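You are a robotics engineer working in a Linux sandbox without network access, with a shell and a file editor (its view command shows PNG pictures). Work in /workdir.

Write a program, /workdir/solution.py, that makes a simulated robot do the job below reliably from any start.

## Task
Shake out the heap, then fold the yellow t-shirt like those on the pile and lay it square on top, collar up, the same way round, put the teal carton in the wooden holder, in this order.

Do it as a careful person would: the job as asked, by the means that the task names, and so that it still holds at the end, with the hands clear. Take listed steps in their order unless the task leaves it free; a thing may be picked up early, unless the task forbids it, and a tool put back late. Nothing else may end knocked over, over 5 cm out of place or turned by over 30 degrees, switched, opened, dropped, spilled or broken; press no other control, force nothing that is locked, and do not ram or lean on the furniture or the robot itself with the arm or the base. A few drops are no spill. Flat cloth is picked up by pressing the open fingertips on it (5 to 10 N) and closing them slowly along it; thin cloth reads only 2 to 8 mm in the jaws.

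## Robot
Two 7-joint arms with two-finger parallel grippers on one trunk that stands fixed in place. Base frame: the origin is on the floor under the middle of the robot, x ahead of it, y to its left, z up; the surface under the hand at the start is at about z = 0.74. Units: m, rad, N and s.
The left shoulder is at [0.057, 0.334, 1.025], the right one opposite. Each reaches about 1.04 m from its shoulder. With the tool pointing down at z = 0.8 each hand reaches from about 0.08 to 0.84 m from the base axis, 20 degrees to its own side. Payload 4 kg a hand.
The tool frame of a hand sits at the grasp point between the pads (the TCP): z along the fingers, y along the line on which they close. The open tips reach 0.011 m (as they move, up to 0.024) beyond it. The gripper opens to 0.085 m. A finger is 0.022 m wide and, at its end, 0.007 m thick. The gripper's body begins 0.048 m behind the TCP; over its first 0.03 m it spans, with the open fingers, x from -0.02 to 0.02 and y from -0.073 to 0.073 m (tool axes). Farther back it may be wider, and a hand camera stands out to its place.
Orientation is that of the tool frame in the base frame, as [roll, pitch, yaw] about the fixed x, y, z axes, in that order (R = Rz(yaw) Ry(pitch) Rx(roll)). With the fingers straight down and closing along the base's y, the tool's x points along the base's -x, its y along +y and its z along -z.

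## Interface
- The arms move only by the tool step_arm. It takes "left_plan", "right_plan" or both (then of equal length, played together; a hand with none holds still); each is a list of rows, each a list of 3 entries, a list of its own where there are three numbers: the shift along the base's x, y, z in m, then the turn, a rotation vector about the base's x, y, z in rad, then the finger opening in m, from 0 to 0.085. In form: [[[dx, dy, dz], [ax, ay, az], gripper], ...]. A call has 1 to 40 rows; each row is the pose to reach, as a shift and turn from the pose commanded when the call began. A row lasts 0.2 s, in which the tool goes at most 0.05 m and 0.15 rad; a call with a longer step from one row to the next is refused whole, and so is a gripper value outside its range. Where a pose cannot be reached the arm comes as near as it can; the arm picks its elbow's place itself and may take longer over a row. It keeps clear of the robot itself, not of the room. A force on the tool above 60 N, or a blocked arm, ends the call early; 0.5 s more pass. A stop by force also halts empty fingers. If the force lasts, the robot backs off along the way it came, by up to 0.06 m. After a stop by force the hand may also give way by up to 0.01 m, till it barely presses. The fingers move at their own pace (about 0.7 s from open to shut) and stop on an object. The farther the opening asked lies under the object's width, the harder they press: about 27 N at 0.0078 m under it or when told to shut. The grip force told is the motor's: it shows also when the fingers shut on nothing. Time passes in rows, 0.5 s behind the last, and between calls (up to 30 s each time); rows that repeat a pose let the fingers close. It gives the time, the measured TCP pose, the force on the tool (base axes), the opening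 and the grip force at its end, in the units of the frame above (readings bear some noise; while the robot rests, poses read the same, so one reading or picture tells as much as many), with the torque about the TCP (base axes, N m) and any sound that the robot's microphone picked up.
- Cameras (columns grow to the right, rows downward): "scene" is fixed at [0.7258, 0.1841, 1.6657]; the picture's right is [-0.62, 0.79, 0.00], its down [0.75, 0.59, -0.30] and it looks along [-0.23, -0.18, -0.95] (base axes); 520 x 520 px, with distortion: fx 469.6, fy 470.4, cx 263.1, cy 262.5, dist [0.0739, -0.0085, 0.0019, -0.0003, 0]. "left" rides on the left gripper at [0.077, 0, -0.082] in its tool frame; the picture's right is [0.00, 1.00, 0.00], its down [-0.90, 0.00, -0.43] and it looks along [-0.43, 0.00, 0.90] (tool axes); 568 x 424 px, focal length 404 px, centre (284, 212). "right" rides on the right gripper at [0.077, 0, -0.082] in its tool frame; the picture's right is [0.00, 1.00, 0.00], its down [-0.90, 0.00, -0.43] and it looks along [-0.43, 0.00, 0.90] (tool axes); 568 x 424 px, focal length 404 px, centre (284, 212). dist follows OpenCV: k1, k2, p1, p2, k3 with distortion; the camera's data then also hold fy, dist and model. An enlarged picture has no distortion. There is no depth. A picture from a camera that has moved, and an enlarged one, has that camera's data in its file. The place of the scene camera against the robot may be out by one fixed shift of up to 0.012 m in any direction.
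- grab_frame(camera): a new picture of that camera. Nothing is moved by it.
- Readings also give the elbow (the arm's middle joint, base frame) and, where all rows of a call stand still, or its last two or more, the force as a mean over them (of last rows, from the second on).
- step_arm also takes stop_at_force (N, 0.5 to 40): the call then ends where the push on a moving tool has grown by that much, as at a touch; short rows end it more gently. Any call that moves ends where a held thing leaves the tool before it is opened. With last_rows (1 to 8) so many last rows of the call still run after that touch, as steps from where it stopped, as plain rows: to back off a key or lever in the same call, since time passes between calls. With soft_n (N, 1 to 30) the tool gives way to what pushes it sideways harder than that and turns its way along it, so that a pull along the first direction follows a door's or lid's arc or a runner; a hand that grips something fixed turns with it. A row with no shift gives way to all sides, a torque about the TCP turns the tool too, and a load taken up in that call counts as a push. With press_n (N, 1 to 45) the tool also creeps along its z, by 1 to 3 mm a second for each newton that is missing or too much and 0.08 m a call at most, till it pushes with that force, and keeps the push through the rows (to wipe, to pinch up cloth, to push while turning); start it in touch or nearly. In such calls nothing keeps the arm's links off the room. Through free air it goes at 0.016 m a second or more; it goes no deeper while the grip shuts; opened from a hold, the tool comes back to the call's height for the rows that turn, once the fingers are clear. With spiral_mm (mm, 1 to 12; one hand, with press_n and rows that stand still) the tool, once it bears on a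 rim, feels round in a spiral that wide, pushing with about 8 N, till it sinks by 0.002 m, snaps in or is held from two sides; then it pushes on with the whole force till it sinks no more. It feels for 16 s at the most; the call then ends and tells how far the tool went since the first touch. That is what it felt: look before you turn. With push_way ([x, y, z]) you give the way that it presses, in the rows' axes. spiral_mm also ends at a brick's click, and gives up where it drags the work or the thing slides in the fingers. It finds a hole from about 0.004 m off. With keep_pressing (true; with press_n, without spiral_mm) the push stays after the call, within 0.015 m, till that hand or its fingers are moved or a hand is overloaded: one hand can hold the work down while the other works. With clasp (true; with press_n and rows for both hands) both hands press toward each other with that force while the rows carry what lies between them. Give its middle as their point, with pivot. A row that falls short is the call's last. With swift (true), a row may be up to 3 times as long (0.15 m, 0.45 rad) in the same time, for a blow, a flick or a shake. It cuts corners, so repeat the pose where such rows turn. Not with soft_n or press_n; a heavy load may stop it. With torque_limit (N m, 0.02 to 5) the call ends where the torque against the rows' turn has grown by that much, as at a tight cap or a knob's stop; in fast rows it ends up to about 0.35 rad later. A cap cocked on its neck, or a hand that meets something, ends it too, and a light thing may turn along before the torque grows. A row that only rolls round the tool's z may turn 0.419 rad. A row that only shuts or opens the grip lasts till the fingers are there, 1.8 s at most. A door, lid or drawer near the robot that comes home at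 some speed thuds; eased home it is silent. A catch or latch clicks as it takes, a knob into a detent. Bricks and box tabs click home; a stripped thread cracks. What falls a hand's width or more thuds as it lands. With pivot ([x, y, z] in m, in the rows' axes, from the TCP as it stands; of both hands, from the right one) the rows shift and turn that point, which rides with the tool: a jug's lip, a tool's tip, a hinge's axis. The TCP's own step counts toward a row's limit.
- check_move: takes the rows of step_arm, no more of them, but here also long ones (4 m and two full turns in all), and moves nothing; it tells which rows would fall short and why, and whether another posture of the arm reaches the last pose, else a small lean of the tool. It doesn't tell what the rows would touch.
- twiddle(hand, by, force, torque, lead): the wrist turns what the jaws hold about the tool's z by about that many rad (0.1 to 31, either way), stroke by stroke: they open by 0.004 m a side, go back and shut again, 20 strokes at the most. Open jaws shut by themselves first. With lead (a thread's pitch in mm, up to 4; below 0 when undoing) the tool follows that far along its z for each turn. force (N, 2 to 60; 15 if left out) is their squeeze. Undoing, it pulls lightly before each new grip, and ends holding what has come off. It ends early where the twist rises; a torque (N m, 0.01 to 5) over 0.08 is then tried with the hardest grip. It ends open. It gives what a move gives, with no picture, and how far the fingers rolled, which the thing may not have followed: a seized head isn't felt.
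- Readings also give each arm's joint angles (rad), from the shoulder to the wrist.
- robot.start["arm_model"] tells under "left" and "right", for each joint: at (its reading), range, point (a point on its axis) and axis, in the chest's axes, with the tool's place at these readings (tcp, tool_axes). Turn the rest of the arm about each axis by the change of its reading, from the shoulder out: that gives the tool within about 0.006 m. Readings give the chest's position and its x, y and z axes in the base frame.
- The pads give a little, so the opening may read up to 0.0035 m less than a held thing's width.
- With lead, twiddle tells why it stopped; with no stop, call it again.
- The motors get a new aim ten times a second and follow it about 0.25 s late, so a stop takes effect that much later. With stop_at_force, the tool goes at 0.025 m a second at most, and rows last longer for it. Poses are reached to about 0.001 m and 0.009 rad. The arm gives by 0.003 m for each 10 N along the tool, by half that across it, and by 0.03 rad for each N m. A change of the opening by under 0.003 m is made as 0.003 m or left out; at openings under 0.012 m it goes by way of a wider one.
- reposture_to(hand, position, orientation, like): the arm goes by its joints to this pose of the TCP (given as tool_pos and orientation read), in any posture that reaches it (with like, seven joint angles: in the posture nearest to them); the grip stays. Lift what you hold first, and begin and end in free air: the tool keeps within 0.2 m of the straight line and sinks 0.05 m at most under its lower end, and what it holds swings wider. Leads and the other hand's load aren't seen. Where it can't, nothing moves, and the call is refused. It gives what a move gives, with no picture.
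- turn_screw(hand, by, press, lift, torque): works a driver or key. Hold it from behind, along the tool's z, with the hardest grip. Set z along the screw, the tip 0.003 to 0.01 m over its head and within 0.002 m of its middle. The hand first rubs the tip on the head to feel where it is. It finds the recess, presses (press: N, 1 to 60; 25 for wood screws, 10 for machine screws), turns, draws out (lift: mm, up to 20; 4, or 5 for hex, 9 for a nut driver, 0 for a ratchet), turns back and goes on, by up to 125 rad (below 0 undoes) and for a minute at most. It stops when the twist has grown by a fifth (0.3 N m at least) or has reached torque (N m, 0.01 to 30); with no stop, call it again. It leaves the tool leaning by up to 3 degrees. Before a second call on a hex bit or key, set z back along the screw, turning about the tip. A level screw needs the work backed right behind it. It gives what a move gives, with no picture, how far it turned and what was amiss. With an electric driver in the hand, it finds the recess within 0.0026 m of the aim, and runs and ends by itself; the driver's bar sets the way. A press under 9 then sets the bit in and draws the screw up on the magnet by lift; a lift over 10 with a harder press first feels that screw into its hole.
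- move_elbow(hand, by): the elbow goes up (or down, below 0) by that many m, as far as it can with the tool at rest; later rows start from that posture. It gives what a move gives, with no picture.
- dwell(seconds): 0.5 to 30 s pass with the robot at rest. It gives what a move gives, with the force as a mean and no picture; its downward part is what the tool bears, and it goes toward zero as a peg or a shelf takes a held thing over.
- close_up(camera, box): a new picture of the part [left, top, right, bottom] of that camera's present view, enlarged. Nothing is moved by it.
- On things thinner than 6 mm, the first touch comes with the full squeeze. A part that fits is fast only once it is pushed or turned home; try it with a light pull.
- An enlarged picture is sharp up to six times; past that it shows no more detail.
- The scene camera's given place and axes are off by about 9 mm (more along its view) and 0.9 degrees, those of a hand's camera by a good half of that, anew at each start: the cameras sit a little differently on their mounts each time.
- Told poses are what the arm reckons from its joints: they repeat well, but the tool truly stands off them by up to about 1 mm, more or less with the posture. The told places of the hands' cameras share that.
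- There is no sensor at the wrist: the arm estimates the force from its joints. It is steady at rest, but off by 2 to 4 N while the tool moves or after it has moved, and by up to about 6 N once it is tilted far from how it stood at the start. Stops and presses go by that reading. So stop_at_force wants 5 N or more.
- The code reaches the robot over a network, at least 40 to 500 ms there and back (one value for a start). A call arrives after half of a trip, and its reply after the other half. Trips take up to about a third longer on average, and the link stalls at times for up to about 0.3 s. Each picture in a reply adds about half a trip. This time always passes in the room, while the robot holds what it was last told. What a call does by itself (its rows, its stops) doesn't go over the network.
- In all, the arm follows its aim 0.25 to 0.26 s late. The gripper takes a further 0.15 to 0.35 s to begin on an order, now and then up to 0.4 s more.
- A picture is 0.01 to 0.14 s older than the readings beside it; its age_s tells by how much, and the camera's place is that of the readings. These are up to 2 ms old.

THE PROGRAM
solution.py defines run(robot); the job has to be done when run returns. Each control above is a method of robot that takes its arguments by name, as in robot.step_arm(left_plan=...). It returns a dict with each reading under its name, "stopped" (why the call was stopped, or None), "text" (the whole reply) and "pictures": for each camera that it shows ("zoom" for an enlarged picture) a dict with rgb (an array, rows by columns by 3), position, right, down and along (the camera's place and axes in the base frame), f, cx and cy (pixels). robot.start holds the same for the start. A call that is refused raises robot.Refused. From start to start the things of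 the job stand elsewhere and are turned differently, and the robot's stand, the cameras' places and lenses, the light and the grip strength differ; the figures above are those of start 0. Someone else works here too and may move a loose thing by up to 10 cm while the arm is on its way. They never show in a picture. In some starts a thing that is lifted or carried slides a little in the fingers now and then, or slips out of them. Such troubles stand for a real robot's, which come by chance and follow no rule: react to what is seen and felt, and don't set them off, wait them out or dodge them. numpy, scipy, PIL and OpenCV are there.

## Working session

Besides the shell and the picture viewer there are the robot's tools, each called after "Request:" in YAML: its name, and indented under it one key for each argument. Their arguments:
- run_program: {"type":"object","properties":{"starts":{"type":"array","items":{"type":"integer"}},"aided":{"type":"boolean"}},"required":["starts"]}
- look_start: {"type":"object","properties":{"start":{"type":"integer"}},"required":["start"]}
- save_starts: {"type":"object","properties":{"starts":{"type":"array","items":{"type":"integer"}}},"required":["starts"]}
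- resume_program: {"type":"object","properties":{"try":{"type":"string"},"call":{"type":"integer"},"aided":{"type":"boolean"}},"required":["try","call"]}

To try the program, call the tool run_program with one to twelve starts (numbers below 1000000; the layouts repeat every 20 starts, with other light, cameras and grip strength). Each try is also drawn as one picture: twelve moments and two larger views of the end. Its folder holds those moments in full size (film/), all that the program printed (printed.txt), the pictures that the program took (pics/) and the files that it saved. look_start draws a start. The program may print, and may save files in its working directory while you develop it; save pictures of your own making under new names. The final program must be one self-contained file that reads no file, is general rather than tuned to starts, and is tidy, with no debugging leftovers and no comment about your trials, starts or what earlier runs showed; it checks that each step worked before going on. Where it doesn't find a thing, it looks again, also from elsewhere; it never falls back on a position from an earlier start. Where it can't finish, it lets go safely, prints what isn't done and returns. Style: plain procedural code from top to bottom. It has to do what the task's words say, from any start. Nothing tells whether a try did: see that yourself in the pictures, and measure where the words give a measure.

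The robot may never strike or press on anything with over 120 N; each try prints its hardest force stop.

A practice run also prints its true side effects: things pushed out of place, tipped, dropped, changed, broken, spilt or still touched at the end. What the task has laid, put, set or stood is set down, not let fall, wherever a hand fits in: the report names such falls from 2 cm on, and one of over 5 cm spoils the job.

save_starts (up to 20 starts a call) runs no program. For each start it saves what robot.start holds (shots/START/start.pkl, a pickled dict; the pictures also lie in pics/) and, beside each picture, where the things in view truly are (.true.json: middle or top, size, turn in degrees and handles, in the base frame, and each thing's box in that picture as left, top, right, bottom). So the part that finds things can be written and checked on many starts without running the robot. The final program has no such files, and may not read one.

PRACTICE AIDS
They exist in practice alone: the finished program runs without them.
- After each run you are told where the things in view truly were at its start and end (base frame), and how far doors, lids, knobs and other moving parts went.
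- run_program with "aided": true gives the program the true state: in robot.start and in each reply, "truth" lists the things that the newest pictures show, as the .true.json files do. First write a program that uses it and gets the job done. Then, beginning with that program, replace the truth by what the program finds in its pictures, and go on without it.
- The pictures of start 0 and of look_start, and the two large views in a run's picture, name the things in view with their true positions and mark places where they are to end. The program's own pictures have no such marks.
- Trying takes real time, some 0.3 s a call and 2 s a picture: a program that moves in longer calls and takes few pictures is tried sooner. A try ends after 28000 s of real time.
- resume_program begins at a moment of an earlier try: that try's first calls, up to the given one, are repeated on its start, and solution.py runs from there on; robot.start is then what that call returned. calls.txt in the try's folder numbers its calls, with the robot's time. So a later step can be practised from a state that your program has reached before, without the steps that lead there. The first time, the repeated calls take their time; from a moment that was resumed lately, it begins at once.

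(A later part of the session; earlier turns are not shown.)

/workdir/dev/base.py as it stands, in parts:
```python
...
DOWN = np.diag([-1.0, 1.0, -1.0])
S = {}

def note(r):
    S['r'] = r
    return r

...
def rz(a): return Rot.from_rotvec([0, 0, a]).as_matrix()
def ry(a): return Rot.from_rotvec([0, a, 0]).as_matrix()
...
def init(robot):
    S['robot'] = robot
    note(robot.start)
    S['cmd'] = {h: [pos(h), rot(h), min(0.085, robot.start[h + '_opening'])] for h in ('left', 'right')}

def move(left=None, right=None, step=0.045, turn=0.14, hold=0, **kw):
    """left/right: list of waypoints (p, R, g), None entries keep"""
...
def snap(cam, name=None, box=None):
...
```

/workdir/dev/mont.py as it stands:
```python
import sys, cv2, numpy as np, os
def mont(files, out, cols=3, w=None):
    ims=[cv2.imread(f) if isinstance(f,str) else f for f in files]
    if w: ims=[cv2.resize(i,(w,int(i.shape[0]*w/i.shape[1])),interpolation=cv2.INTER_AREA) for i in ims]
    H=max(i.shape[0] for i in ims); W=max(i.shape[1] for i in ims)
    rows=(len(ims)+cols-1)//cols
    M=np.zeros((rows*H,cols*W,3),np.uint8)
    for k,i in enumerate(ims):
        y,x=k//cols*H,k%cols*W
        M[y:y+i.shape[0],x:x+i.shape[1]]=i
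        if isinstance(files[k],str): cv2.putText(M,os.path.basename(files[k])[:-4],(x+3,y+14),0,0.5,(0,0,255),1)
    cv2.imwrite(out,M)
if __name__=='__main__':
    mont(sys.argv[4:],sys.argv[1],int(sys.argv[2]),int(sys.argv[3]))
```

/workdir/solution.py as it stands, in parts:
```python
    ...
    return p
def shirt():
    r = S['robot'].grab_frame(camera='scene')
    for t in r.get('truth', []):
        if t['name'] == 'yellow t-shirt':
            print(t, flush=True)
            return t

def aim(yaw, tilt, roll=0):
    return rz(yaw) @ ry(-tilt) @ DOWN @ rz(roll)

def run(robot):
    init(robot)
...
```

Request:
run_program:
  starts: [0,5,13,15]
  aided: true

```text
start 0: the program ran to its end; ended at 34 s after 22 calls; force stops 0; side effects: promo tee is still touched; picture: runs/004_start0/film.png
truly, at the start (base frame, m): yellow t-shirt middle [0.678, 0.07, 0.775], its own corners (two of the hem, then the upper outer ends) [[0.722, 0.063, 0.741], [0.672, 0.043, 0.742], [0.562, 0.061, 0.741], [0.718, 0.128, 0.741]], the middle of its top edge [0.649, 0.071, 0.796], 18% lying open; teal carton middle [0.574, 0.291, 0.763], turned -92.0 degrees; wooden holder top [0.719, 0.277, 0.753], turned -96.0 degrees; folded yellow t-shirt middle [0.66, 0.446, 0.78], turned -95.0 degrees; pile board middle [0.661, 0.405, 0.753], turned -96.0 degrees; folded yellow t-shirt middle [0.67, 0.445, 0.759], turned -97.0 degrees
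truly, at the end (base frame, m): yellow t-shirt middle [0.682, 0.036, 1.132], its own corners (two of the hem, then the upper outer ends) [[0.677, 0.055, 1.326], [0.686, 0.043, 1.35], [0.695, 0.086, 0.996], [0.666, -0.009, 1.038]], the middle of its top edge [0.653, 0.02, 0.938], 11% lying open; teal carton middle [0.574, 0.291, 0.763], turned -92.0 degrees; wooden holder top [0.719, 0.277, 0.753], turned -96.0 degrees
, -0.002, 1.404], [0.629, -0.004, 1.433], [0.645, 0.014, 1.099], [0.591, -0.084, 1.16]], 'lies_open': 0.11, 'neck': [0.59, -0.065, 1.059]}
   right t=28.2 wall 11.0 [ 0.535  -0.0556  1.4871] err 0.0005 0.0852 [-0.4, -0.2, -3.1] None
  snap right r2 (424, 568, 3) wall 1.4
{'name': 'yellow t-shirt', 'centre': [0.623, -0.03, 1.242], 'corners': [[0.534, -0.02, 1.139], [0.559, -0.091, 1.17], [0.712, -0.036, 1.286], [0.627, 0.043, 1.101]], 'top_z': 1.448, 'own_corners': [[0.627, -0.002, 1.404], [0.629, -0.004, 1.433], [0.647, 0.016, 1.1], [0.589, -0.078, 1.159]], 'lies_open': 0.11, 'neck': [0.587, -0.059, 1.059]}
   right t=31.2 wall 13.0 [ 0.6289 -0.0027  1.4408] err 0.0150 0.0028 [-15.1, -14.2, 9.4] None
  snap right r3 (424, 568, 3) wall 1.5
   left t=33.5 wall 10.2 [0.671  0.0562 1.3428] err 0.0618 0.0024 [0.7, 3.4, 1.0] stopped in row 4 (right hand): the held thing left the tool; the commanded pose is now the measured one
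   right t=33.5 wall 10.2 [ 0.6821 -0.1311  1.3392] err 0.0899 0.0 [1.4, 0.3, -3.1] stopped in row 4 (right hand): the held thing left the tool; the commanded pose is now the measured one
  snap scene s2 (520, 520, 3) wall 1.2
{'name': 'yellow t-shirt', 'centre': [0.684, 0.023, 1.132], 'corners': [[0.597, 0.016, 1.02], [0.64, -0.045, 1.051], [0.766, 0.032, 1.174], [0.665, 0.095, 0.987]], 'top_z': 1.356, 'own_corners': [[0.677, 0.055, 1.326], [0.686, 0.043, 1.35], [0.704, 0.052, 0.993], [0.669, -0.027, 1.041]], 'lies_open': 0.11, 'neck': [0.658, -0.005, 0.939]}
time: 33.5
left_tool_pos: [0.671, 0.0562, 1.3428]
left_orientation: [3.129, 1.173, 2.703]
left_wrist_force: [0.7, 3.4, 1.0]
left_wrist_torque: [-0.21, 0.04, -0.44]
left_opening: 0.0024
left_gripper_force: 26.4
left_joint angles: [0.199, 0.182, -0.274, 1.321, 0.131, 0.475, 3.058]
left_elbow: [0.1341, 0.3209, 1.439]
right_tool_pos: [0.6821, -0.1311, 1.3392]
right_orientation: [-3.128, 1.089, -2.644]
right_wrist_force: [1.4, 0.3, -3.1]
right_wrist_torque: [0.22, -0.05, 0.02]
right_opening: 0.0
right_gripper_force: 20.6
right_joint angles: [2.402, -0.571, 1.44, 1.281, 0.953, 0.846, 2.766]
right_elbow: [0.231, -0.472, 1.3819]
left joints allow a turn about the tool's z of: [0.524, -6.283]
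right joints allow a turn about the tool's z of: [6.283, -0.349]
chest position: [0.0001, -0.0001, 1.0247]
chest axes: [[1.0, 0.0, 0.0], [0.0, 1.0, 0.0001], [0.0, -0.0001, 1.0]]
stopped in row 4 (right hand): the held thing left the tool; the commanded pose is now the measured one
wall 1798389607.231924

start 5: the program ran to its end; ended at 37 s after 22 calls; force stops 1, the hardest at 60 N; side effects: promo tee is still touched; picture: runs/004_start5/film.png
truly, at the start (base frame, m): yellow t-shirt middle [0.674, 0.067, 0.772], its own corners (two of the hem, then the upper outer ends) [[0.67, 0.146, 0.741], [0.679, 0.074, 0.741], [0.576, 0.018, 0.741], [0.751, 0.122, 0.741]], the middle of its top edge [0.652, -0.017, 0.745], 20% lying open; teal carton middle [0.578, 0.292, 0.763], turned -93.0 degrees; wooden holder top [0.722, 0.274, 0.753], turned -97.0 degrees; folded yellow t-shirt middle [0.668, 0.444, 0.78], turned -96.0 degrees; pile board middle [0.668, 0.404, 0.753], turned -97.0 degrees; folded yellow t-shirt middle [0.678, 0.442, 0.759], turned -98.0 degrees
truly, at the end (base frame, m): yellow t-shirt middle [0.692, 0.03, 1.287], its own corners (two of the hem, then the upper outer ends) [[0.68, 0.039, 1.321], [0.703, -0.007, 1.253], [0.713, 0.065, 1.252], [0.677, 0.072, 1.255]], the middle of its top edge [0.723, 0.074, 1.258], 10% lying open; teal carton middle [0.578, 0.292, 0.763], turned -93.0 degrees; wooden holder top [0.722, 0.274, 0.753], turned -97.0 degrees
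] None
  snap right r2 (424, 568, 3) wall 1.5
{'name': 'yellow t-shirt', 'centre': [0.634, -0.025, 1.394], 'corners': [[0.565, -0.009, 1.472], [0.564, -0.081, 1.391], [0.703, -0.037, 1.393], [0.682, 0.053, 1.372]], 'top_z': 1.476, 'own_corners': [[0.633, -0.004, 1.408], [0.647, -0.057, 1.409], [0.668, -0.008, 1.333], [0.646, 0.003, 1.336]], 'lies_open': 0.11, 'neck': [0.681, 0.017, 1.354]}
   right t=35.3 wall 47.1 [ 0.6562 -0.0558  1.4052] err 0.0034 0.004 [3.0, -7.6, 4.6] None
  snap right r3 (424, 568, 3) wall 1.4
   left t=37.0 wall 13.3 [0.6724 0.0458 1.3301] err 0.0602 0.0049 [5.9, 1.1, -5.0] stopped in row 5 (right hand): the force on the tool passed its limit at 60 N (the readings are from after the stop); the commanded pose is now the measured one
   right t=37.0 wall 13.3 [ 0.6783 -0.1428  1.3308] err 0.0770 0.0 [4.0, -3.7, -0.4] stopped in row 5 (right hand): the force on the tool passed its limit at 60 N (the readings are from after the stop); the commanded pose is now the measured one
  snap scene s2 (520, 520, 3) wall 1.1
{'name': 'yellow t-shirt', 'centre': [0.692, 0.026, 1.288], 'corners': [[0.642, 0.06, 1.337], [0.634, -0.035, 1.268], [0.749, -0.007, 1.314], [0.773, 0.081, 1.265]], 'top_z': 1.371, 'own_corners': [[0.679, 0.038, 1.321], [0.705, -0.012, 1.256], [0.713, 0.06, 1.251], [0.675, 0.061, 1.252]], 'lies_open': 0.11, 'neck': [0.725, 0.073, 1.259]}
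time: 37.0
left_tool_pos: [0.6724, 0.0458, 1.3301]
left_orientation: [3.11, 1.145, 2.653]
left_wrist_force: [5.9, 1.1, -5.0]
left_wrist_torque: [-0.4, -0.25, -0.26]
left_opening: 0.0049
left_gripper_force: 43.5
left_joint angles: [-0.414, 0.511, -1.471, 1.293, 1.162, 0.775, 2.454]
left_elbow: [0.2388, 0.4209, 1.3949]
right_tool_pos: [0.6783, -0.1428, 1.3308]
right_orientation: [3.137, 1.112, -2.604]
right_wrist_force: [4.0, -3.7, -0.4]
right_wrist_torque: [0.13, 0.16, 0.62]
right_opening: 0.0
right_gripper_force: 35.6
right_joint angles: [2.337, -0.665, 1.309, 1.34, 1.025, 0.846, 2.78]
right_elbow: [0.2439, -0.5062, 1.3601]
left joints allow a turn about the tool's z of: [0.698, -6.283]
right joints allow a turn about the tool's z of: [6.283, -0.349]
chest position: [0.0008, -0.0004, 1.0248]
chest axes: [[1.0, -0.0001, -0.001], [0.0001, 1.0, 0.0004], [0.001, -0.0004, 1.0]]
stops so far: 1, the hardest at 60 N
stopped in row 5 (right hand): the force on the tool passed its limit at 60 N (the readings are from after the stop); the commanded pose is now the measured one
wall 1798389681.001887

start 13: the program ran to its end; ended at 32 s after 22 calls; force stops 2, the hardest at 60 N; side effects: promo tee is still touched; picture: runs/004_start13/film.png
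truly, at the start (base frame, m): yellow t-shirt middle [0.678, 0.07, 0.775], its own corners (two of the hem, then the upper outer ends) [[0.722, 0.063, 0.741], [0.672, 0.043, 0.742], [0.562, 0.061, 0.741], [0.718, 0.128, 0.741]], the middle of its top edge [0.649, 0.071, 0.796], 18% lying open; teal carton middle [0.555, 0.299, 0.763], turned -97.0 degrees; wooden holder top [0.698, 0.273, 0.753], turned -101.0 degrees; pile board middle [0.651, 0.405, 0.753], turned -101.0 degrees; folded yellow t-shirt middle [0.654, 0.446, 0.78], turned -99.0 degrees; folded yellow t-shirt middle [0.663, 0.443, 0.759], turned -102.0 degrees
truly, at the end (base frame, m): yellow t-shirt middle [0.608, 0.006, 1.25], its own corners (two of the hem, then the upper outer ends) [[0.663, 0.042, 1.368], [0.621, 0.054, 1.39], [0.551, 0.051, 1.166], [0.616, -0.039, 1.116]], the middle of its top edge [0.569, -0.01, 1.064], 13% lying open; teal carton middle [0.555, 0.299, 0.763], turned -97.0 degrees; wooden holder top [0.698, 0.273, 0.753], turned -101.0 degrees
-0.042, 1.289], [0.632, 0.043, 1.359]], 'top_z': 1.463, 'own_corners': [[0.633, -0.003, 1.401], [0.59, 0.008, 1.422], [0.531, 0.008, 1.194], [0.582, -0.085, 1.15]], 'lies_open': 0.12, 'neck': [0.542, -0.053, 1.097]}
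   right t=30.1 wall 8.7 [ 0.5564 -0.0122  1.4504] err 0.0583 0.0861 [-0.4, -1.5, 1.8] stopped in row 4 (right hand): the force on the tool passed its limit at 60 N (the readings are from after the stop) (hand on the other arm); the commanded pose is now the measured one
  snap right r3 (424, 568, 3) wall 1.5
   left t=31.7 wall 7.6 [0.651  0.0471 1.3864] err 0.1082 0.0073 [-5.0, 2.4, 0.0] stopped in row 3 (right hand): the force on the tool passed its limit at 60 N (the readings are from after the stop); the commanded pose is now the measured one
   right t=31.7 wall 7.6 [ 0.5813 -0.0442  1.4252] err 0.2393 0.0508 [-1.0, 1.5, 0.7] stopped in row 3 (right hand): the force on the tool passed its limit at 60 N (the readings are from after the stop); the commanded pose is now the measured one
  snap scene s2 (520, 520, 3) wall 1.7
{'name': 'yellow t-shirt', 'centre': [0.605, 0.003, 1.25], 'corners': [[0.501, -0.017, 1.105], [0.566, -0.064, 1.123], [0.693, 0.014, 1.358], [0.666, 0.088, 1.322]], 'top_z': 1.432, 'own_corners': [[0.663, 0.042, 1.368], [0.621, 0.054, 1.39], [0.544, 0.048, 1.166], [0.606, -0.045, 1.117]], 'lies_open': 0.13, 'neck': [0.566, -0.019, 1.065]}
time: 31.7
left_tool_pos: [0.651, 0.0471, 1.3864]
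left_orientation: [3.131, 1.269, 2.8]
left_wrist_force: [-5.0, 2.4, 0.0]
left_wrist_torque: [-0.31, -0.12, -0.39]
left_opening: 0.0073
left_gripper_force: 20.2
left_joint angles: [0.899, 0.119, 0.428, 1.347, 0.283, 0.442, 2.798]
left_elbow: [0.0972, 0.2931, 1.4421]
right_tool_pos: [0.5813, -0.0442, 1.4252]
right_orientation: [3.117, 1.103, -2.646]
right_wrist_force: [-1.0, 1.5, 0.7]
right_wrist_torque: [-0.17, 0.23, -0.32]
right_opening: 0.0508
right_gripper_force: 0.0
right_joint angles: [2.435, -0.297, 1.463, 1.141, 0.667, 0.955, 2.784]
right_elbow: [0.156, -0.397, 1.4289]
left joints allow a turn about the tool's z of: [0.349, -6.283]
right joints allow a turn about the tool's z of: [6.283, -0.349]
chest position: [0.0004, 0.0001, 1.0248]
chest axes: [[1.0, 0.0, -0.0003], [0.0, 1.0, -0.0002], [0.0003, 0.0002, 1.0]]
stops so far: 2, the hardest at 60 N
stopped in row 3 (right hand): the force on the tool passed its limit at 60 N (the readings are from after the stop); the commanded pose is now the measured one
wall 1798389609.6248934

start 15: the program ran to its end; ended at 35 s after 22 calls; force stops 0; side effects: promo tee is still touched; picture: runs/004_start15/film.png
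truly, at the start (base frame, m): yellow t-shirt middle [0.678, 0.071, 0.775], its own corners (two of the hem, then the upper outer ends) [[0.722, 0.063, 0.741], [0.672, 0.044, 0.742], [0.562, 0.061, 0.741], [0.718, 0.128, 0.741]], the middle of its top edge [0.649, 0.071, 0.796], 18% lying open; teal carton middle [0.574, 0.262, 0.763], turned -81.0 degrees; wooden holder top [0.719, 0.274, 0.753], turned -85.0 degrees; folded yellow t-shirt middle [0.63, 0.43, 0.78], turned -84.0 degrees; pile board middle [0.639, 0.39, 0.753], turned -85.0 degrees; folded yellow t-shirt middle [0.642, 0.438, 0.759], turned -86.0 degrees
truly, at the end (base frame, m): yellow t-shirt middle [0.714, -0.087, 1.16], its own corners (two of the hem, then the upper outer ends) [[0.704, 0.085, 1.287], [0.728, 0.128, 1.045], [0.727, -0.142, 0.926], [0.728, -0.203, 1.24]], the middle of its top edge [0.741, -0.207, 1.12], 14% lying open; teal carton middle [0.574, 0.262, 0.763], turned -81.0 degrees; wooden holder top [0.719, 0.274, 0.753], turned -85.0 degrees
, 520, 3) wall 1.8
{'name': 'yellow t-shirt', 'centre': [0.628, -0.025, 1.19], 'corners': [[0.547, 0.012, 1.117], [0.626, -0.091, 1.022], [0.695, -0.053, 1.147], [0.661, 0.052, 1.181]], 'top_z': 1.443, 'own_corners': [[0.627, -0.002, 1.407], [0.645, 0.052, 1.17], [0.621, 0.01, 0.973], [0.604, -0.061, 1.154]], 'lies_open': 0.11, 'neck': [0.617, -0.061, 1.043]}
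   right t=27.8 wall 10.1 [ 5.5210e-01 -7.0000e-04  1.2239e+00] err 0.0018 0.0853 [3.0, -2.5, 0.3] None
  snap right r2 (424, 568, 3) wall 1.7
{'name': 'yellow t-shirt', 'centre': [0.627, -0.025, 1.19], 'corners': [[0.546, 0.015, 1.117], [0.621, -0.091, 1.022], [0.693, -0.054, 1.146], [0.663, 0.052, 1.181]], 'top_z': 1.443, 'own_corners': [[0.627, -0.003, 1.407], [0.647, 0.052, 1.17], [0.62, 0.012, 0.974], [0.603, -0.06, 1.153]], 'lies_open': 0.11, 'neck': [0.614, -0.059, 1.042]}
   right t=31.3 wall 15.5 [0.6545 0.0555 1.1678] err 0.0025 0.0031 [-0.2, -0.6, 5.0] None
  snap right r3 (424, 568, 3) wall 1.8
   left t=34.9 wall 22.2 [0.6995 0.0869 1.301 ] err 0.0033 0.0025 [0.1, -6.6, 0.5] None
   right t=34.9 wall 22.2 [ 0.6989 -0.2077  1.301 ] err 0.0027 0.0031 [1.2, 7.4, 0.4] None
  snap scene s2 (520, 520, 3) wall 1.7
{'name': 'yellow t-shirt', 'centre': [0.717, -0.086, 1.16], 'corners': [[0.69, 0.093, 1.309], [0.707, -0.209, 1.252], [0.787, -0.216, 1.076], [0.735, 0.128, 1.042]], 'top_z': 1.324, 'own_corners': [[0.704, 0.085, 1.287], [0.725, 0.131, 1.045], [0.727, -0.144, 0.927], [0.729, -0.204, 1.24]], 'lies_open': 0.14, 'neck': [0.756, -0.201, 1.121]}
time: 34.9
left_tool_pos: [0.6995, 0.0869, 1.301]
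left_orientation: [3.138, 1.103, 2.634]
left_wrist_force: [0.1, -6.6, 0.5]
left_mean force: [0.05, -6.46, 0.32]
left_wrist_torque: [0.46, 0.54, -0.01]
left_opening: 0.0025
left_gripper_force: 35.7
left_joint angles: [-0.361, 0.365, -0.958, 1.292, 0.368, 0.529, 3.063]
left_elbow: [0.193, 0.3889, 1.4199]
right_tool_pos: [0.6989, -0.2077, 1.301]
right_orientation: [3.14, 1.101, -2.637]
right_wrist_force: [1.2, 7.4, 0.4]
right_mean force: [1.32, 5.77, 0.54]
right_wrist_torque: [-0.15, 0.17, -0.24]
right_opening: 0.0031
right_gripper_force: 35.8
right_joint angles: [2.26, -0.794, 1.237, 1.386, 1.136, 0.881, 2.794]
right_elbow: [0.2559, -0.5519, 1.324]
left joints allow a turn about the tool's z of: [0.349, -6.283]
right joints allow a turn about the tool's z of: [6.283, -0.349]
chest position: [0.0001, 0.0002, 1.0248]
chest axes: [[1.0, 0.0, 0.0], [0.0, 1.0, 0.0], [0.0, 0.0, 1.0]]
wall 1798389625.9793591
```

```bash
cd /workdir; for d in $(ls -d runs/* | tail -4); do echo $d; grep -v "^left_\|^right_\|^chest\|snap" $d/printed.txt | sed "s/'corners.*'top_z/'top_z/" | cut -c1-300; done; F=""; for d in $(ls -d runs/* | tail -4); do F="$F $d/l1.png $d/r1.png $d/r2.png $d/r3.png $d/s2.png"; done; python3 dev/mont.py view/m.jpg 5 400 $F
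```

```text
runs/004_start0
wall 1798389449.930391
{'name': 'yellow t-shirt', 'centre': [0.678, 0.07, 0.775], 'top_z': 0.857, 'own_corners': [[0.722, 0.063, 0.741], [0.672, 0.043, 0.742], [0.562, 0.061, 0.741], [0.718, 0.128, 0.741]], 'lies_open': 0.18, 'neck': [0.649, 0.071, 0.796]}
   right t=3.5 wall 4.7 [0.678  0.0702 0.8096] err 0.0004 0.0604 [1.4, 0.5, -0.5] None
   right t=9.6 wall 33.5 [0.6194 0.     1.32  ] err 0.0006 0.0048 [0.8, -0.1, -3.2] None
{'name': 'yellow t-shirt', 'centre': [0.665, 0.022, 1.193], 'top_z': 1.347, 'own_corners': [[0.703, 0.067, 1.01], [0.687, 0.033, 1.027], [0.611, 0.009, 1.165], [0.65, 0.084, 1.124]], 'lies_open': 0.11, 'neck': [0.619, -0.004, 1.269]}
   left t=13.2 wall 16.4 [0.609  0.1185 1.0793] err 0.0003 0.0852 [1.6, 1.4, 0.9] None
{'name': 'yellow t-shirt', 'centre': [0.665, 0.022, 1.193], 'top_z': 1.347, 'own_corners': [[0.702, 0.067, 1.01], [0.686, 0.033, 1.026], [0.611, 0.009, 1.165], [0.649, 0.084, 1.124]], 'lies_open': 0.11, 'neck': [0.619, -0.004, 1.269]}
   left t=16.7 wall 15.2 [0.7061 0.0649 1.0225] err 0.0003 0.0028 [1.5, 2.6, 0.7] None
   right t=20.9 wall 20.2 [ 0.55   -0.2504  1.3001] err 0.0004 0.0852 [0.3, 0.3, -3.5] None
   left t=24.2 wall 13.3 [ 6.2000e-01 -3.0000e-04  1.4196e+00] err 0.0005 0.0028 [1.5, 1.9, 0.3] None
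   right t=24.2 wall 13.3 [ 0.5001 -0.2998  1.1003] err 0.0004 0.0852 [0.4, 0.6, -2.7] None
{'name': 'yellow t-shirt', 'centre': [0.624, -0.033, 1.242], 'top_z': 1.448, 'own_corners': [[0.627, -0.002, 1.404], [0.629, -0.004, 1.433], [0.645, 0.014, 1.099], [0.591, -0.084, 1.16]], 'lies_open': 0.11, 'neck': [0.59, -0.065, 1.059]}
   right t=28.2 wall 11.0 [ 0.535  -0.0556  1.4871] err 0.0005 0.0852 [-0.4, -0.2, -3.1] None
{'name': 'yellow t-shirt', 'centre': [0.623, -0.03, 1.242], 'top_z': 1.448, 'own_corners': [[0.627, -0.002, 1.404], [0.629, -0.004, 1.433], [0.647, 0.016, 1.1], [0.589, -0.078, 1.159]], 'lies_open': 0.11, 'neck': [0.587, -0.059, 1.059]}
   right t=31.2 wall 13.0 [ 0.6289 -0.0027  1.4408] err 0.0150 0.0028 [-15.1, -14.2, 9.4] None
   left t=33.5 wall 10.2 [0.671  0.0562 1.3428] err 0.0618 0.0024 [0.7, 3.4, 1.0] stopped in row 4 (right hand): the held thing left the tool; the commanded pose is now the measured one
   right t=33.5 wall 10.2 [ 0.6821 -0.1311  1.3392] err 0.0899 0.0 [1.4, 0.3, -3.1] stopped in row 4 (right hand): the held thing left the tool; the commanded pose is now the measured one
{'name': 'yellow t-shirt', 'centre': [0.684, 0.023, 1.132], 'top_z': 1.356, 'own_corners': [[0.677, 0.055, 1.326], [0.686, 0.043, 1.35], [0.704, 0.052, 0.993], [0.669, -0.027, 1.041]], 'lies_open': 0.11, 'neck': [0.658, -0.005, 0.939]}
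time: 33.5
left joints allow a turn about the tool's z of: [0.524, -6.283]
right joints allow a turn about the tool's z of: [6.283, -0.349]
stopped in row 4 (right hand): the held thing left the tool; the commanded pose is now the measured one
wall 1798389607.231924
runs/004_start13
wall 1798389449.9366071
{'name': 'yellow t-shirt', 'centre': [0.678, 0.07, 0.775], 'top_z': 0.857, 'own_corners': [[0.722, 0.063, 0.741], [0.672, 0.043, 0.742], [0.562, 0.061, 0.741], [0.718, 0.128, 0.741]], 'lies_open': 0.18, 'neck': [0.649, 0.071, 0.796]}
   right t=3.5 wall 4.9 [0.6777 0.07   0.8103] err 0.0004 0.0605 [0.8, 0.9, -0.4] None
   right t=9.3 wall 32.1 [ 6.1910e-01 -6.0000e-04  1.3201e+00] err 0.0011 0.0063 [0.5, 0.8, -2.2] None
{'name': 'yellow t-shirt', 'centre': [0.663, 0.021, 1.197], 'top_z': 1.346, 'own_corners': [[0.712, 0.052, 1.016], [0.661, 0.042, 1.033], [0.627, 0.005, 1.165], [0.683, 0.099, 1.134]], 'lies_open': 0.12, 'neck': [0.622, -0.001, 1.272]}
   left t=12.6 wall 14.3 [0.6178 0.1038 1.0858] err 0.0007 0.0851 [-5.5, 0.5, 1.4] None
{'name': 'yellow t-shirt', 'centre': [0.664, 0.02, 1.197], 'top_z': 1.346, 'own_corners': [[0.714, 0.048, 1.015], [0.662, 0.039, 1.032], [0.627, 0.004, 1.165], [0.684, 0.096, 1.133]], 'lies_open': 0.11, 'neck': [0.622, -0.001, 1.272]}
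   left t=17.3 wall 21.8 [0.7179 0.0457 1.0276] err 0.0002 0.0073 [-6.6, 0.3, -0.8] None
   right t=20.7 wall 18.4 [ 0.5495 -0.2494  1.2996] err 0.0009 0.0851 [-1.3, 1.3, -0.2] None
   left t=24.0 wall 15.6 [6.1940e-01 3.0000e-04 1.4205e+00] err 0.0008 0.0073 [-5.4, -2.0, 0.0] None
   right t=24.0 wall 15.6 [ 0.4996 -0.3     1.0999] err 0.0004 0.0851 [-1.8, -0.4, 1.6] None
{'name': 'yellow t-shirt', 'centre': [0.58, -0.039, 1.283], 'top_z': 1.463, 'own_corners': [[0.633, -0.003, 1.401], [0.59, 0.008, 1.422], [0.53, 0.011, 1.194], [0.584, -0.086, 1.15]], 'lies_open': 0.12, 'neck': [0.543, -0.054, 1.097]}
   right t=27.9 wall 13.6 [ 0.4958 -0.0445  1.477 ] err 0.0014 0.0851 [-1.3, 1.3, 1.1] None
{'name': 'yellow t-shirt', 'centre': [0.58, -0.039, 1.283], 'top_z': 1.463, 'own_corners': [[0.633, -0.003, 1.401], [0.59, 0.008, 1.422], [0.531, 0.008, 1.194], [0.582, -0.085, 1.15]], 'lies_open': 0.12, 'neck': [0.542, -0.053, 1.097]}
   right t=30.1 wall 8.7 [ 0.5564 -0.0122  1.4504] err 0.0583 0.0861 [-0.4, -1.5, 1.8] stopped in row 4 (right hand): the force on the tool passed its limit at 60 N (the readings are from after the stop) (hand on the other arm); the commanded pose is now the measured one
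   left t=31.7 wall 7.6 [0.651  0.0471 1.3864] err 0.1082 0.0073 [-5.0, 2.4, 0.0] stopped in row 3 (right hand): the force on the tool passed its limit at 60 N (the readings are from after the stop); the commanded pose is now the measured one
   right t=31.7 wall 7.6 [ 0.5813 -0.0442  1.4252] err 0.2393 0.0508 [-1.0, 1.5, 0.7] stopped in row 3 (right hand): the force on the tool passed its limit at 60 N (the readings are from after the stop); the commanded pose is now the measured one
{'name': 'yellow t-shirt', 'centre': [0.605, 0.003, 1.25], 'top_z': 1.432, 'own_corners': [[0.663, 0.042, 1.368], [0.621, 0.054, 1.39], [0.544, 0.048, 1.166], [0.606, -0.045, 1.117]], 'lies_open': 0.13, 'neck': [0.566, -0.019, 1.065]}
time: 31.7
left joints allow a turn about the tool's z of: [0.349, -6.283]
right joints allow a turn about the tool's z of: [6.283, -0.349]
stops so far: 2, the hardest at 60 N
stopped in row 3 (right hand): the force on the tool passed its limit at 60 N (the readings are from after the stop); the commanded pose is now the measured one
wall 1798389609.6248934
runs/004_start15
wall 1798389449.9492307
{'name': 'yellow t-shirt', 'centre': [0.678, 0.071, 0.775], 'top_z': 0.857, 'own_corners': [[0.722, 0.063, 0.741], [0.672, 0.044, 0.742], [0.562, 0.061, 0.741], [0.718, 0.128, 0.741]], 'lies_open': 0.18, 'neck': [0.649, 0.071, 0.796]}
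   right t=3.3 wall 4.1 [0.6787 0.0709 0.8109] err 0.0011 0.0605 [-0.1, -0.2, 0.6] None
   right t=9.2 wall 30.4 [ 6.1980e-01 -5.0000e-04  1.3201e+00] err 0.0005 0.0053 [1.9, 1.5, 0.2] None
{'name': 'yellow t-shirt', 'centre': [0.664, 0.023, 1.193], 'top_z': 1.348, 'own_corners': [[0.704, 0.07, 1.011], [0.684, 0.034, 1.026], [0.613, 0.006, 1.165], [0.651, 0.082, 1.126]], 'lies_open': 0.1, 'neck': [0.616, -0.004, 1.274]}
   left t=12.0 wall 10.5 [0.6095 0.1213 1.0802] err 0.0007 0.0853 [-0.2, -1.3, 0.5] None
{'name': 'yellow t-shirt', 'centre': [0.664, 0.022, 1.193], 'top_z': 1.348, 'own_corners': [[0.705, 0.068, 1.01], [0.683, 0.031, 1.026], [0.612, 0.006, 1.165], [0.652, 0.082, 1.125]], 'lies_open': 0.1, 'neck': [0.616, -0.004, 1.274]}
   left t=16.0 wall 15.6 [0.7091 0.0656 1.0226] err 0.0004 0.0025 [-0.2, -1.0, 0.8] None
   right t=20.6 wall 32.7 [ 0.5503 -0.2498  1.3006] err 0.0007 0.0853 [3.2, 0.3, 0.2] None
   left t=24.7 wall 14.7 [6.1970e-01 5.0000e-04 1.4197e+00] err 0.0007 0.0025 [0.0, -1.6, 0.3] None
   right t=24.7 wall 14.7 [ 0.5001 -0.301   1.0999] err 0.0010 0.0853 [1.8, 0.1, 1.3] None
{'name': 'yellow t-shirt', 'centre': [0.628, -0.025, 1.19], 'top_z': 1.443, 'own_corners': [[0.627, -0.002, 1.407], [0.645, 0.052, 1.17], [0.621, 0.01, 0.973], [0.604, -0.061, 1.154]], 'lies_open': 0.11, 'neck': [0.617, -0.061, 1.043]}
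   right t=27.8 wall 10.1 [ 5.5210e-01 -7.0000e-04  1.2239e+00] err 0.0018 0.0853 [3.0, -2.5, 0.3] None
{'name': 'yellow t-shirt', 'centre': [0.627, -0.025, 1.19], 'top_z': 1.443, 'own_corners': [[0.627, -0.003, 1.407], [0.647, 0.052, 1.17], [0.62, 0.012, 0.974], [0.603, -0.06, 1.153]], 'lies_open': 0.11, 'neck': [0.614, -0.059, 1.042]}
   right t=31.3 wall 15.5 [0.6545 0.0555 1.1678] err 0.0025 0.0031 [-0.2, -0.6, 5.0] None
   left t=34.9 wall 22.2 [0.6995 0.0869 1.301 ] err 0.0033 0.0025 [0.1, -6.6, 0.5] None
   right t=34.9 wall 22.2 [ 0.6989 -0.2077  1.301 ] err 0.0027 0.0031 [1.2, 7.4, 0.4] None
{'name': 'yellow t-shirt', 'centre': [0.717, -0.086, 1.16], 'top_z': 1.324, 'own_corners': [[0.704, 0.085, 1.287], [0.725, 0.131, 1.045], [0.727, -0.144, 0.927], [0.729, -0.204, 1.24]], 'lies_open': 0.14, 'neck': [0.756, -0.201, 1.121]}
time: 34.9
left joints allow a turn about the tool's z of: [0.349, -6.283]
right joints allow a turn about the tool's z of: [6.283, -0.349]
wall 1798389625.9793591
runs/004_start5
wall 1798389449.9166577
{'name': 'yellow t-shirt', 'centre': [0.674, 0.067, 0.772], 'top_z': 0.851, 'own_corners': [[0.67, 0.146, 0.741], [0.679, 0.074, 0.741], [0.576, 0.018, 0.741], [0.751, 0.122, 0.741]], 'lies_open': 0.2, 'neck': [0.652, -0.017, 0.745]}
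   right t=3.0 wall 5.0 [0.6739 0.0672 0.81  ] err 0.0002 0.0605 [1.0, -1.3, -0.5] None
   right t=8.8 wall 34.3 [0.6198 0.     1.3204] err 0.0004 0.0049 [3.1, -0.6, 1.7] None
{'name': 'yellow t-shirt', 'centre': [0.662, 0.013, 1.221], 'top_z': 1.344, 'own_corners': [[0.639, 0.028, 1.158], [0.655, 0.001, 1.236], [0.689, -0.04, 1.093], [0.668, 0.067, 1.089]], 'lies_open': 0.13, 'neck': [0.706, -0.003, 1.13]}
   left t=13.0 wall 20.8 [0.5447 0.0795 1.2271] err 0.0006 0.0851 [2.6, 2.6, -2.0] None
{'name': 'yellow t-shirt', 'centre': [0.662, 0.012, 1.22], 'top_z': 1.344, 'own_corners': [[0.639, 0.028, 1.158], [0.655, 0.001, 1.235], [0.69, -0.04, 1.092], [0.669, 0.064, 1.088]], 'lies_open': 0.13, 'neck': [0.707, -0.004, 1.129]}
   left t=19.9 wall 39.3 [0.6424 0.026  1.1705] err 0.0006 0.0059 [2.4, 2.4, -1.5] None
   right t=23.6 wall 24.7 [ 0.5498 -0.2506  1.2998] err 0.0007 0.0851 [2.4, -0.6, 2.4] None
   left t=26.0 wall 14.8 [ 6.2010e-01 -2.0000e-04  1.4199e+00] err 0.0002 0.0052 [2.7, 1.6, -1.9] None
   right t=26.0 wall 14.8 [ 0.5004 -0.3     1.1002] err 0.0004 0.0851 [1.8, -0.7, 1.6] None
{'name': 'yellow t-shirt', 'centre': [0.634, -0.025, 1.394], 'top_z': 1.476, 'own_corners': [[0.633, -0.004, 1.408], [0.647, -0.056, 1.409], [0.668, -0.008, 1.333], [0.646, 0.003, 1.336]], 'lies_open': 0.11, 'neck': [0.681, 0.016, 1.354]}
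   right t=28.9 wall 14.8 [ 0.5528 -0.1077  1.4641] err 0.0009 0.0851 [2.7, 0.0, 1.2] None
{'name': 'yellow t-shirt', 'centre': [0.634, -0.025, 1.394], 'top_z': 1.476, 'own_corners': [[0.633, -0.004, 1.408], [0.647, -0.057, 1.409], [0.668, -0.008, 1.333], [0.646, 0.003, 1.336]], 'lies_open': 0.11, 'neck': [0.681, 0.017, 1.354]}
   right t=35.3 wall 47.1 [ 0.6562 -0.0558  1.4052] err 0.0034 0.004 [3.0, -7.6, 4.6] None
   left t=37.0 wall 13.3 [0.6724 0.0458 1.3301] err 0.0602 0.0049 [5.9, 1.1, -5.0] stopped in row 5 (right hand): the force on the tool passed its limit at 60 N (the readings are from after the stop); the commanded pose is now the measured one
   right t=37.0 wall 13.3 [ 0.6783 -0.1428  1.3308] err 0.0770 0.0 [4.0, -3.7, -0.4] stopped in row 5 (right hand): the force on the tool passed its limit at 60 N (the readings are from after the stop); the commanded pose is now the measured one
{'name': 'yellow t-shirt', 'centre': [0.692, 0.026, 1.288], 'top_z': 1.371, 'own_corners': [[0.679, 0.038, 1.321], [0.705, -0.012, 1.256], [0.713, 0.06, 1.251], [0.675, 0.061, 1.252]], 'lies_open': 0.11, 'neck': [0.725, 0.073, 1.259]}
time: 37.0
left joints allow a turn about the tool's z of: [0.698, -6.283]
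right joints allow a turn about the tool's z of: [6.283, -0.349]
stops so far: 1, the hardest at 60 N
stopped in row 5 (right hand): the force on the tool passed its limit at 60 N (the readings are from after the stop); the commanded pose is now the measured one
wall 1798389681.001887
```

View /workdir/view/m.jpg

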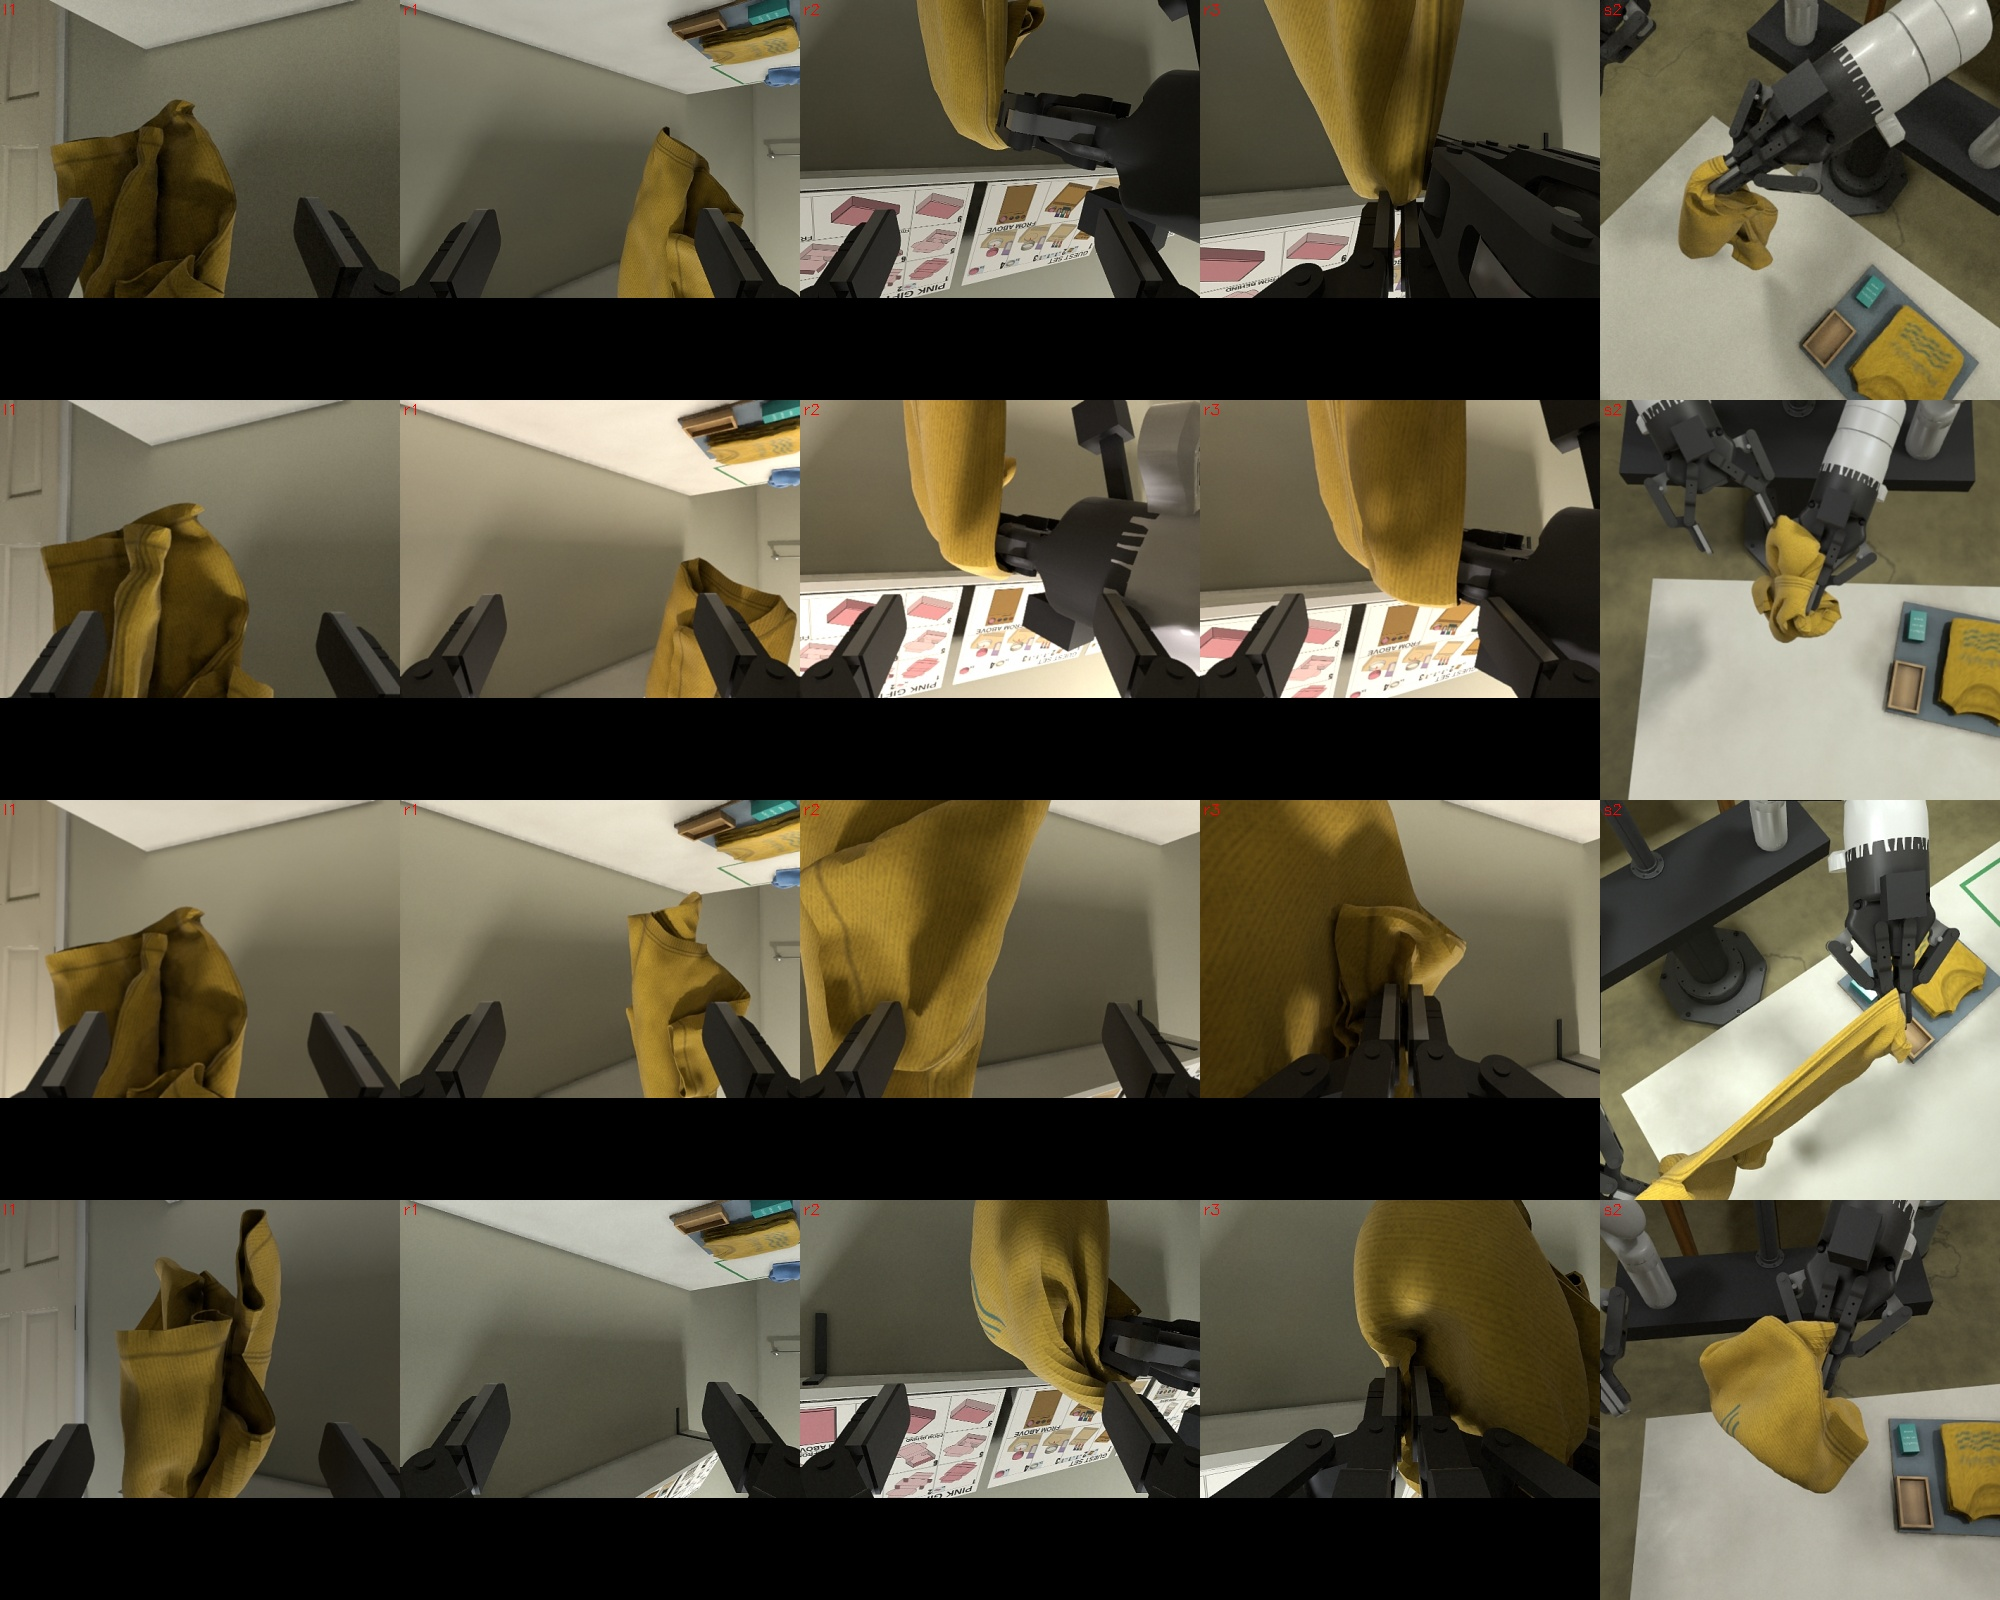

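```bash
cd /workdir; python3 - <<'EOF'
s=open('dev/base.py').read()
s=s.replace("def note(r):","_log = open('log.txt', 'w')\ndef log(*a, **k):\n    print(*a, file=_log, flush=True)\n\ndef note(r):").replace("print('  ","log('  ")
s+='''
def shirt():
    r = S['robot'].grab_frame(camera='scene')
    for t in r.get('truth', []):
        if t['name'] == 'yellow t-shirt':
            log({k: t[k] for k in ('own_corners', 'neck', 'lies_open', 'top_z')})
            return t

def aim(yaw, tilt, roll=0):
    return rz(yaw) @ ry(-tilt) @ DOWN @ rz(roll)
'''
open('dev/base.py','w').write(s)
EOF
cat > dev/e4.py <<'EOF'
def run(robot):
    init(robot)
    S['cmd']['left'][2] = S['cmd']['right'][2] = 0
    def both(x, z, tilt, w=0.3, yc=-0.07):
        return dict(left=([x, yc + w / 2, z], aim(-0.4, tilt), None), right=([x, yc - w / 2, z], aim(0.4, tilt), None))
    move(**both(0.88, 1.15, 1.1))
    snap('scene', 's0')
    move(**both(0.78, 1.0, 0.9), step=0.03)
    move(**both(0.52, 0.77, 0.6), step=0.03)
    snap('scene', 's1')
    move(left=(None, None, 0.05), right=(None, None, 0.05))
    move(left=([0.45, 0.2, 0.85], None, None), right=([0.45, -0.3, 0.85], None, None))
    move(left=([0.45, 0.3, 1.1], aim(0, 0), None), right=([0.62, -0.07, 1.15], aim(0, 0.2), 0.085))
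    snap('scene', 's2'); snap('right', 'r2'); shirt()
EOF
cat dev/base.py dev/e4.py > solution.py; tail -3 runs/004_start15/calls.txt
```

```text
20 34.9 s step_arm
21 35.1 s grab_frame
22 35.3 s grab_frame
```

Request:
resume_program:
  try: "004_start15"
  call: 22
  aided: true

```text
start 15: the program ran to its end; ended at 56 s after 11 calls; force stops 0; side effects: none; picture: runs/005_start15/film.png
truly, at the start (base frame, m): yellow t-shirt middle [0.678, 0.071, 0.775], its own corners (two of the hem, then the upper outer ends) [[0.722, 0.063, 0.741], [0.672, 0.044, 0.742], [0.562, 0.061, 0.741], [0.718, 0.128, 0.741]], the middle of its top edge [0.649, 0.071, 0.796], 18% lying open; teal carton middle [0.574, 0.262, 0.763], turned -81.0 degrees; wooden holder top [0.719, 0.274, 0.753], turned -85.0 degrees; folded yellow t-shirt middle [0.63, 0.43, 0.78], turned -84.0 degrees; pile board middle [0.639, 0.39, 0.753], turned -85.0 degrees; folded yellow t-shirt middle [0.642, 0.438, 0.759], turned -86.0 degrees
truly, at the end (base frame, m): yellow t-shirt middle [0.677, -0.103, 0.748], its own corners (two of the hem, then the upper outer ends) [[0.51, 0.094, 0.749], [0.795, 0.116, 0.742], [0.902, -0.166, 0.743], [0.559, -0.233, 0.741]], the middle of its top edge [0.713, -0.245, 0.742], 79% lying open; teal carton middle [0.574, 0.262, 0.763], turned -81.0 degrees; wooden holder top [0.719, 0.274, 0.753], turned -85.0 degrees; folded yellow t-shirt middle [0.63, 0.43, 0.78], turned -84.0 degrees; folded yellow t-shirt middle [0.642, 0.438, 0.759], turned -86.0 degrees; pile board middle [0.639, 0.39, 0.753], turned -85.0 degrees
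```

```bash
cd /workdir; d=$(ls -d runs/* | tail -1); cat $d/log.txt | cut -c1-300; cd $d; python3 ../../dev/mont.py ../../view/m.jpg 2 0 s0.png s1.png s2.png r2.png
```

```text
   left t=37.5 wall 8.0 [0.8801 0.0792 1.1487] err 0.0015 0.0025 [0.4, -7.8, 0.1] None
   right t=37.5 wall 8.0 [ 0.8807 -0.2188  1.148 ] err 0.0024 0.0031 [-0.1, 5.6, -0.7] None
  snap scene s0 (520, 520, 3) wall 1.2
   left t=39.9 wall 7.9 [0.7798 0.0785 0.9992] err 0.0017 0.0025 [-0.6, -6.6, -0.1] None
   right t=39.9 wall 7.9 [ 0.7812 -0.2196  0.9997] err 0.0013 0.0031 [0.3, 5.9, 0.3] None
   left t=42.9 wall 12.8 [0.5196 0.0788 0.768 ] err 0.0024 0.0025 [0.7, -5.7, 0.6] None
   right t=42.9 wall 12.8 [ 0.5224 -0.2211  0.7712] err 0.0029 0.0031 [2.3, 3.9, 3.1] None
  snap scene s1 (520, 520, 3) wall 1.9
   left t=45.9 wall 10.7 [0.5187 0.0761 0.7664] err 0.0055 0.0499 [-1.4, -1.4, 1.3] None
   right t=45.9 wall 10.7 [ 0.5233 -0.2196  0.7721] err 0.0039 0.0505 [-0.3, 0.8, 0.2] None
   left t=50.1 wall 10.9 [0.4502 0.2033 0.8489] err 0.0035 0.0499 [0.4, -2.0, 1.0] None
   right t=50.1 wall 10.9 [ 0.4523 -0.3037  0.8495] err 0.0044 0.0505 [0.0, -1.5, 0.2] None
   left t=54.8 wall 5.3 [0.45   0.3032 1.099 ] err 0.0034 0.0499 [0.2, -1.3, -0.1] None
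   right t=54.8 wall 5.3 [ 0.6065 -0.0958  1.1216] err 0.0407 0.0853 [1.6, -1.5, -0.5] None
  snap scene s2 (520, 520, 3) wall 0.7
  snap right r2 (424, 568, 3) wall 0.8
{'own_corners': [[0.51, 0.094, 0.749], [0.795, 0.116, 0.742], [0.902, -0.166, 0.743], [0.559, -0.233, 0.741]], 'neck': [0.713, -0.245, 0.742], 'lies_open': 0.79, 'top_z': 0.775}
```

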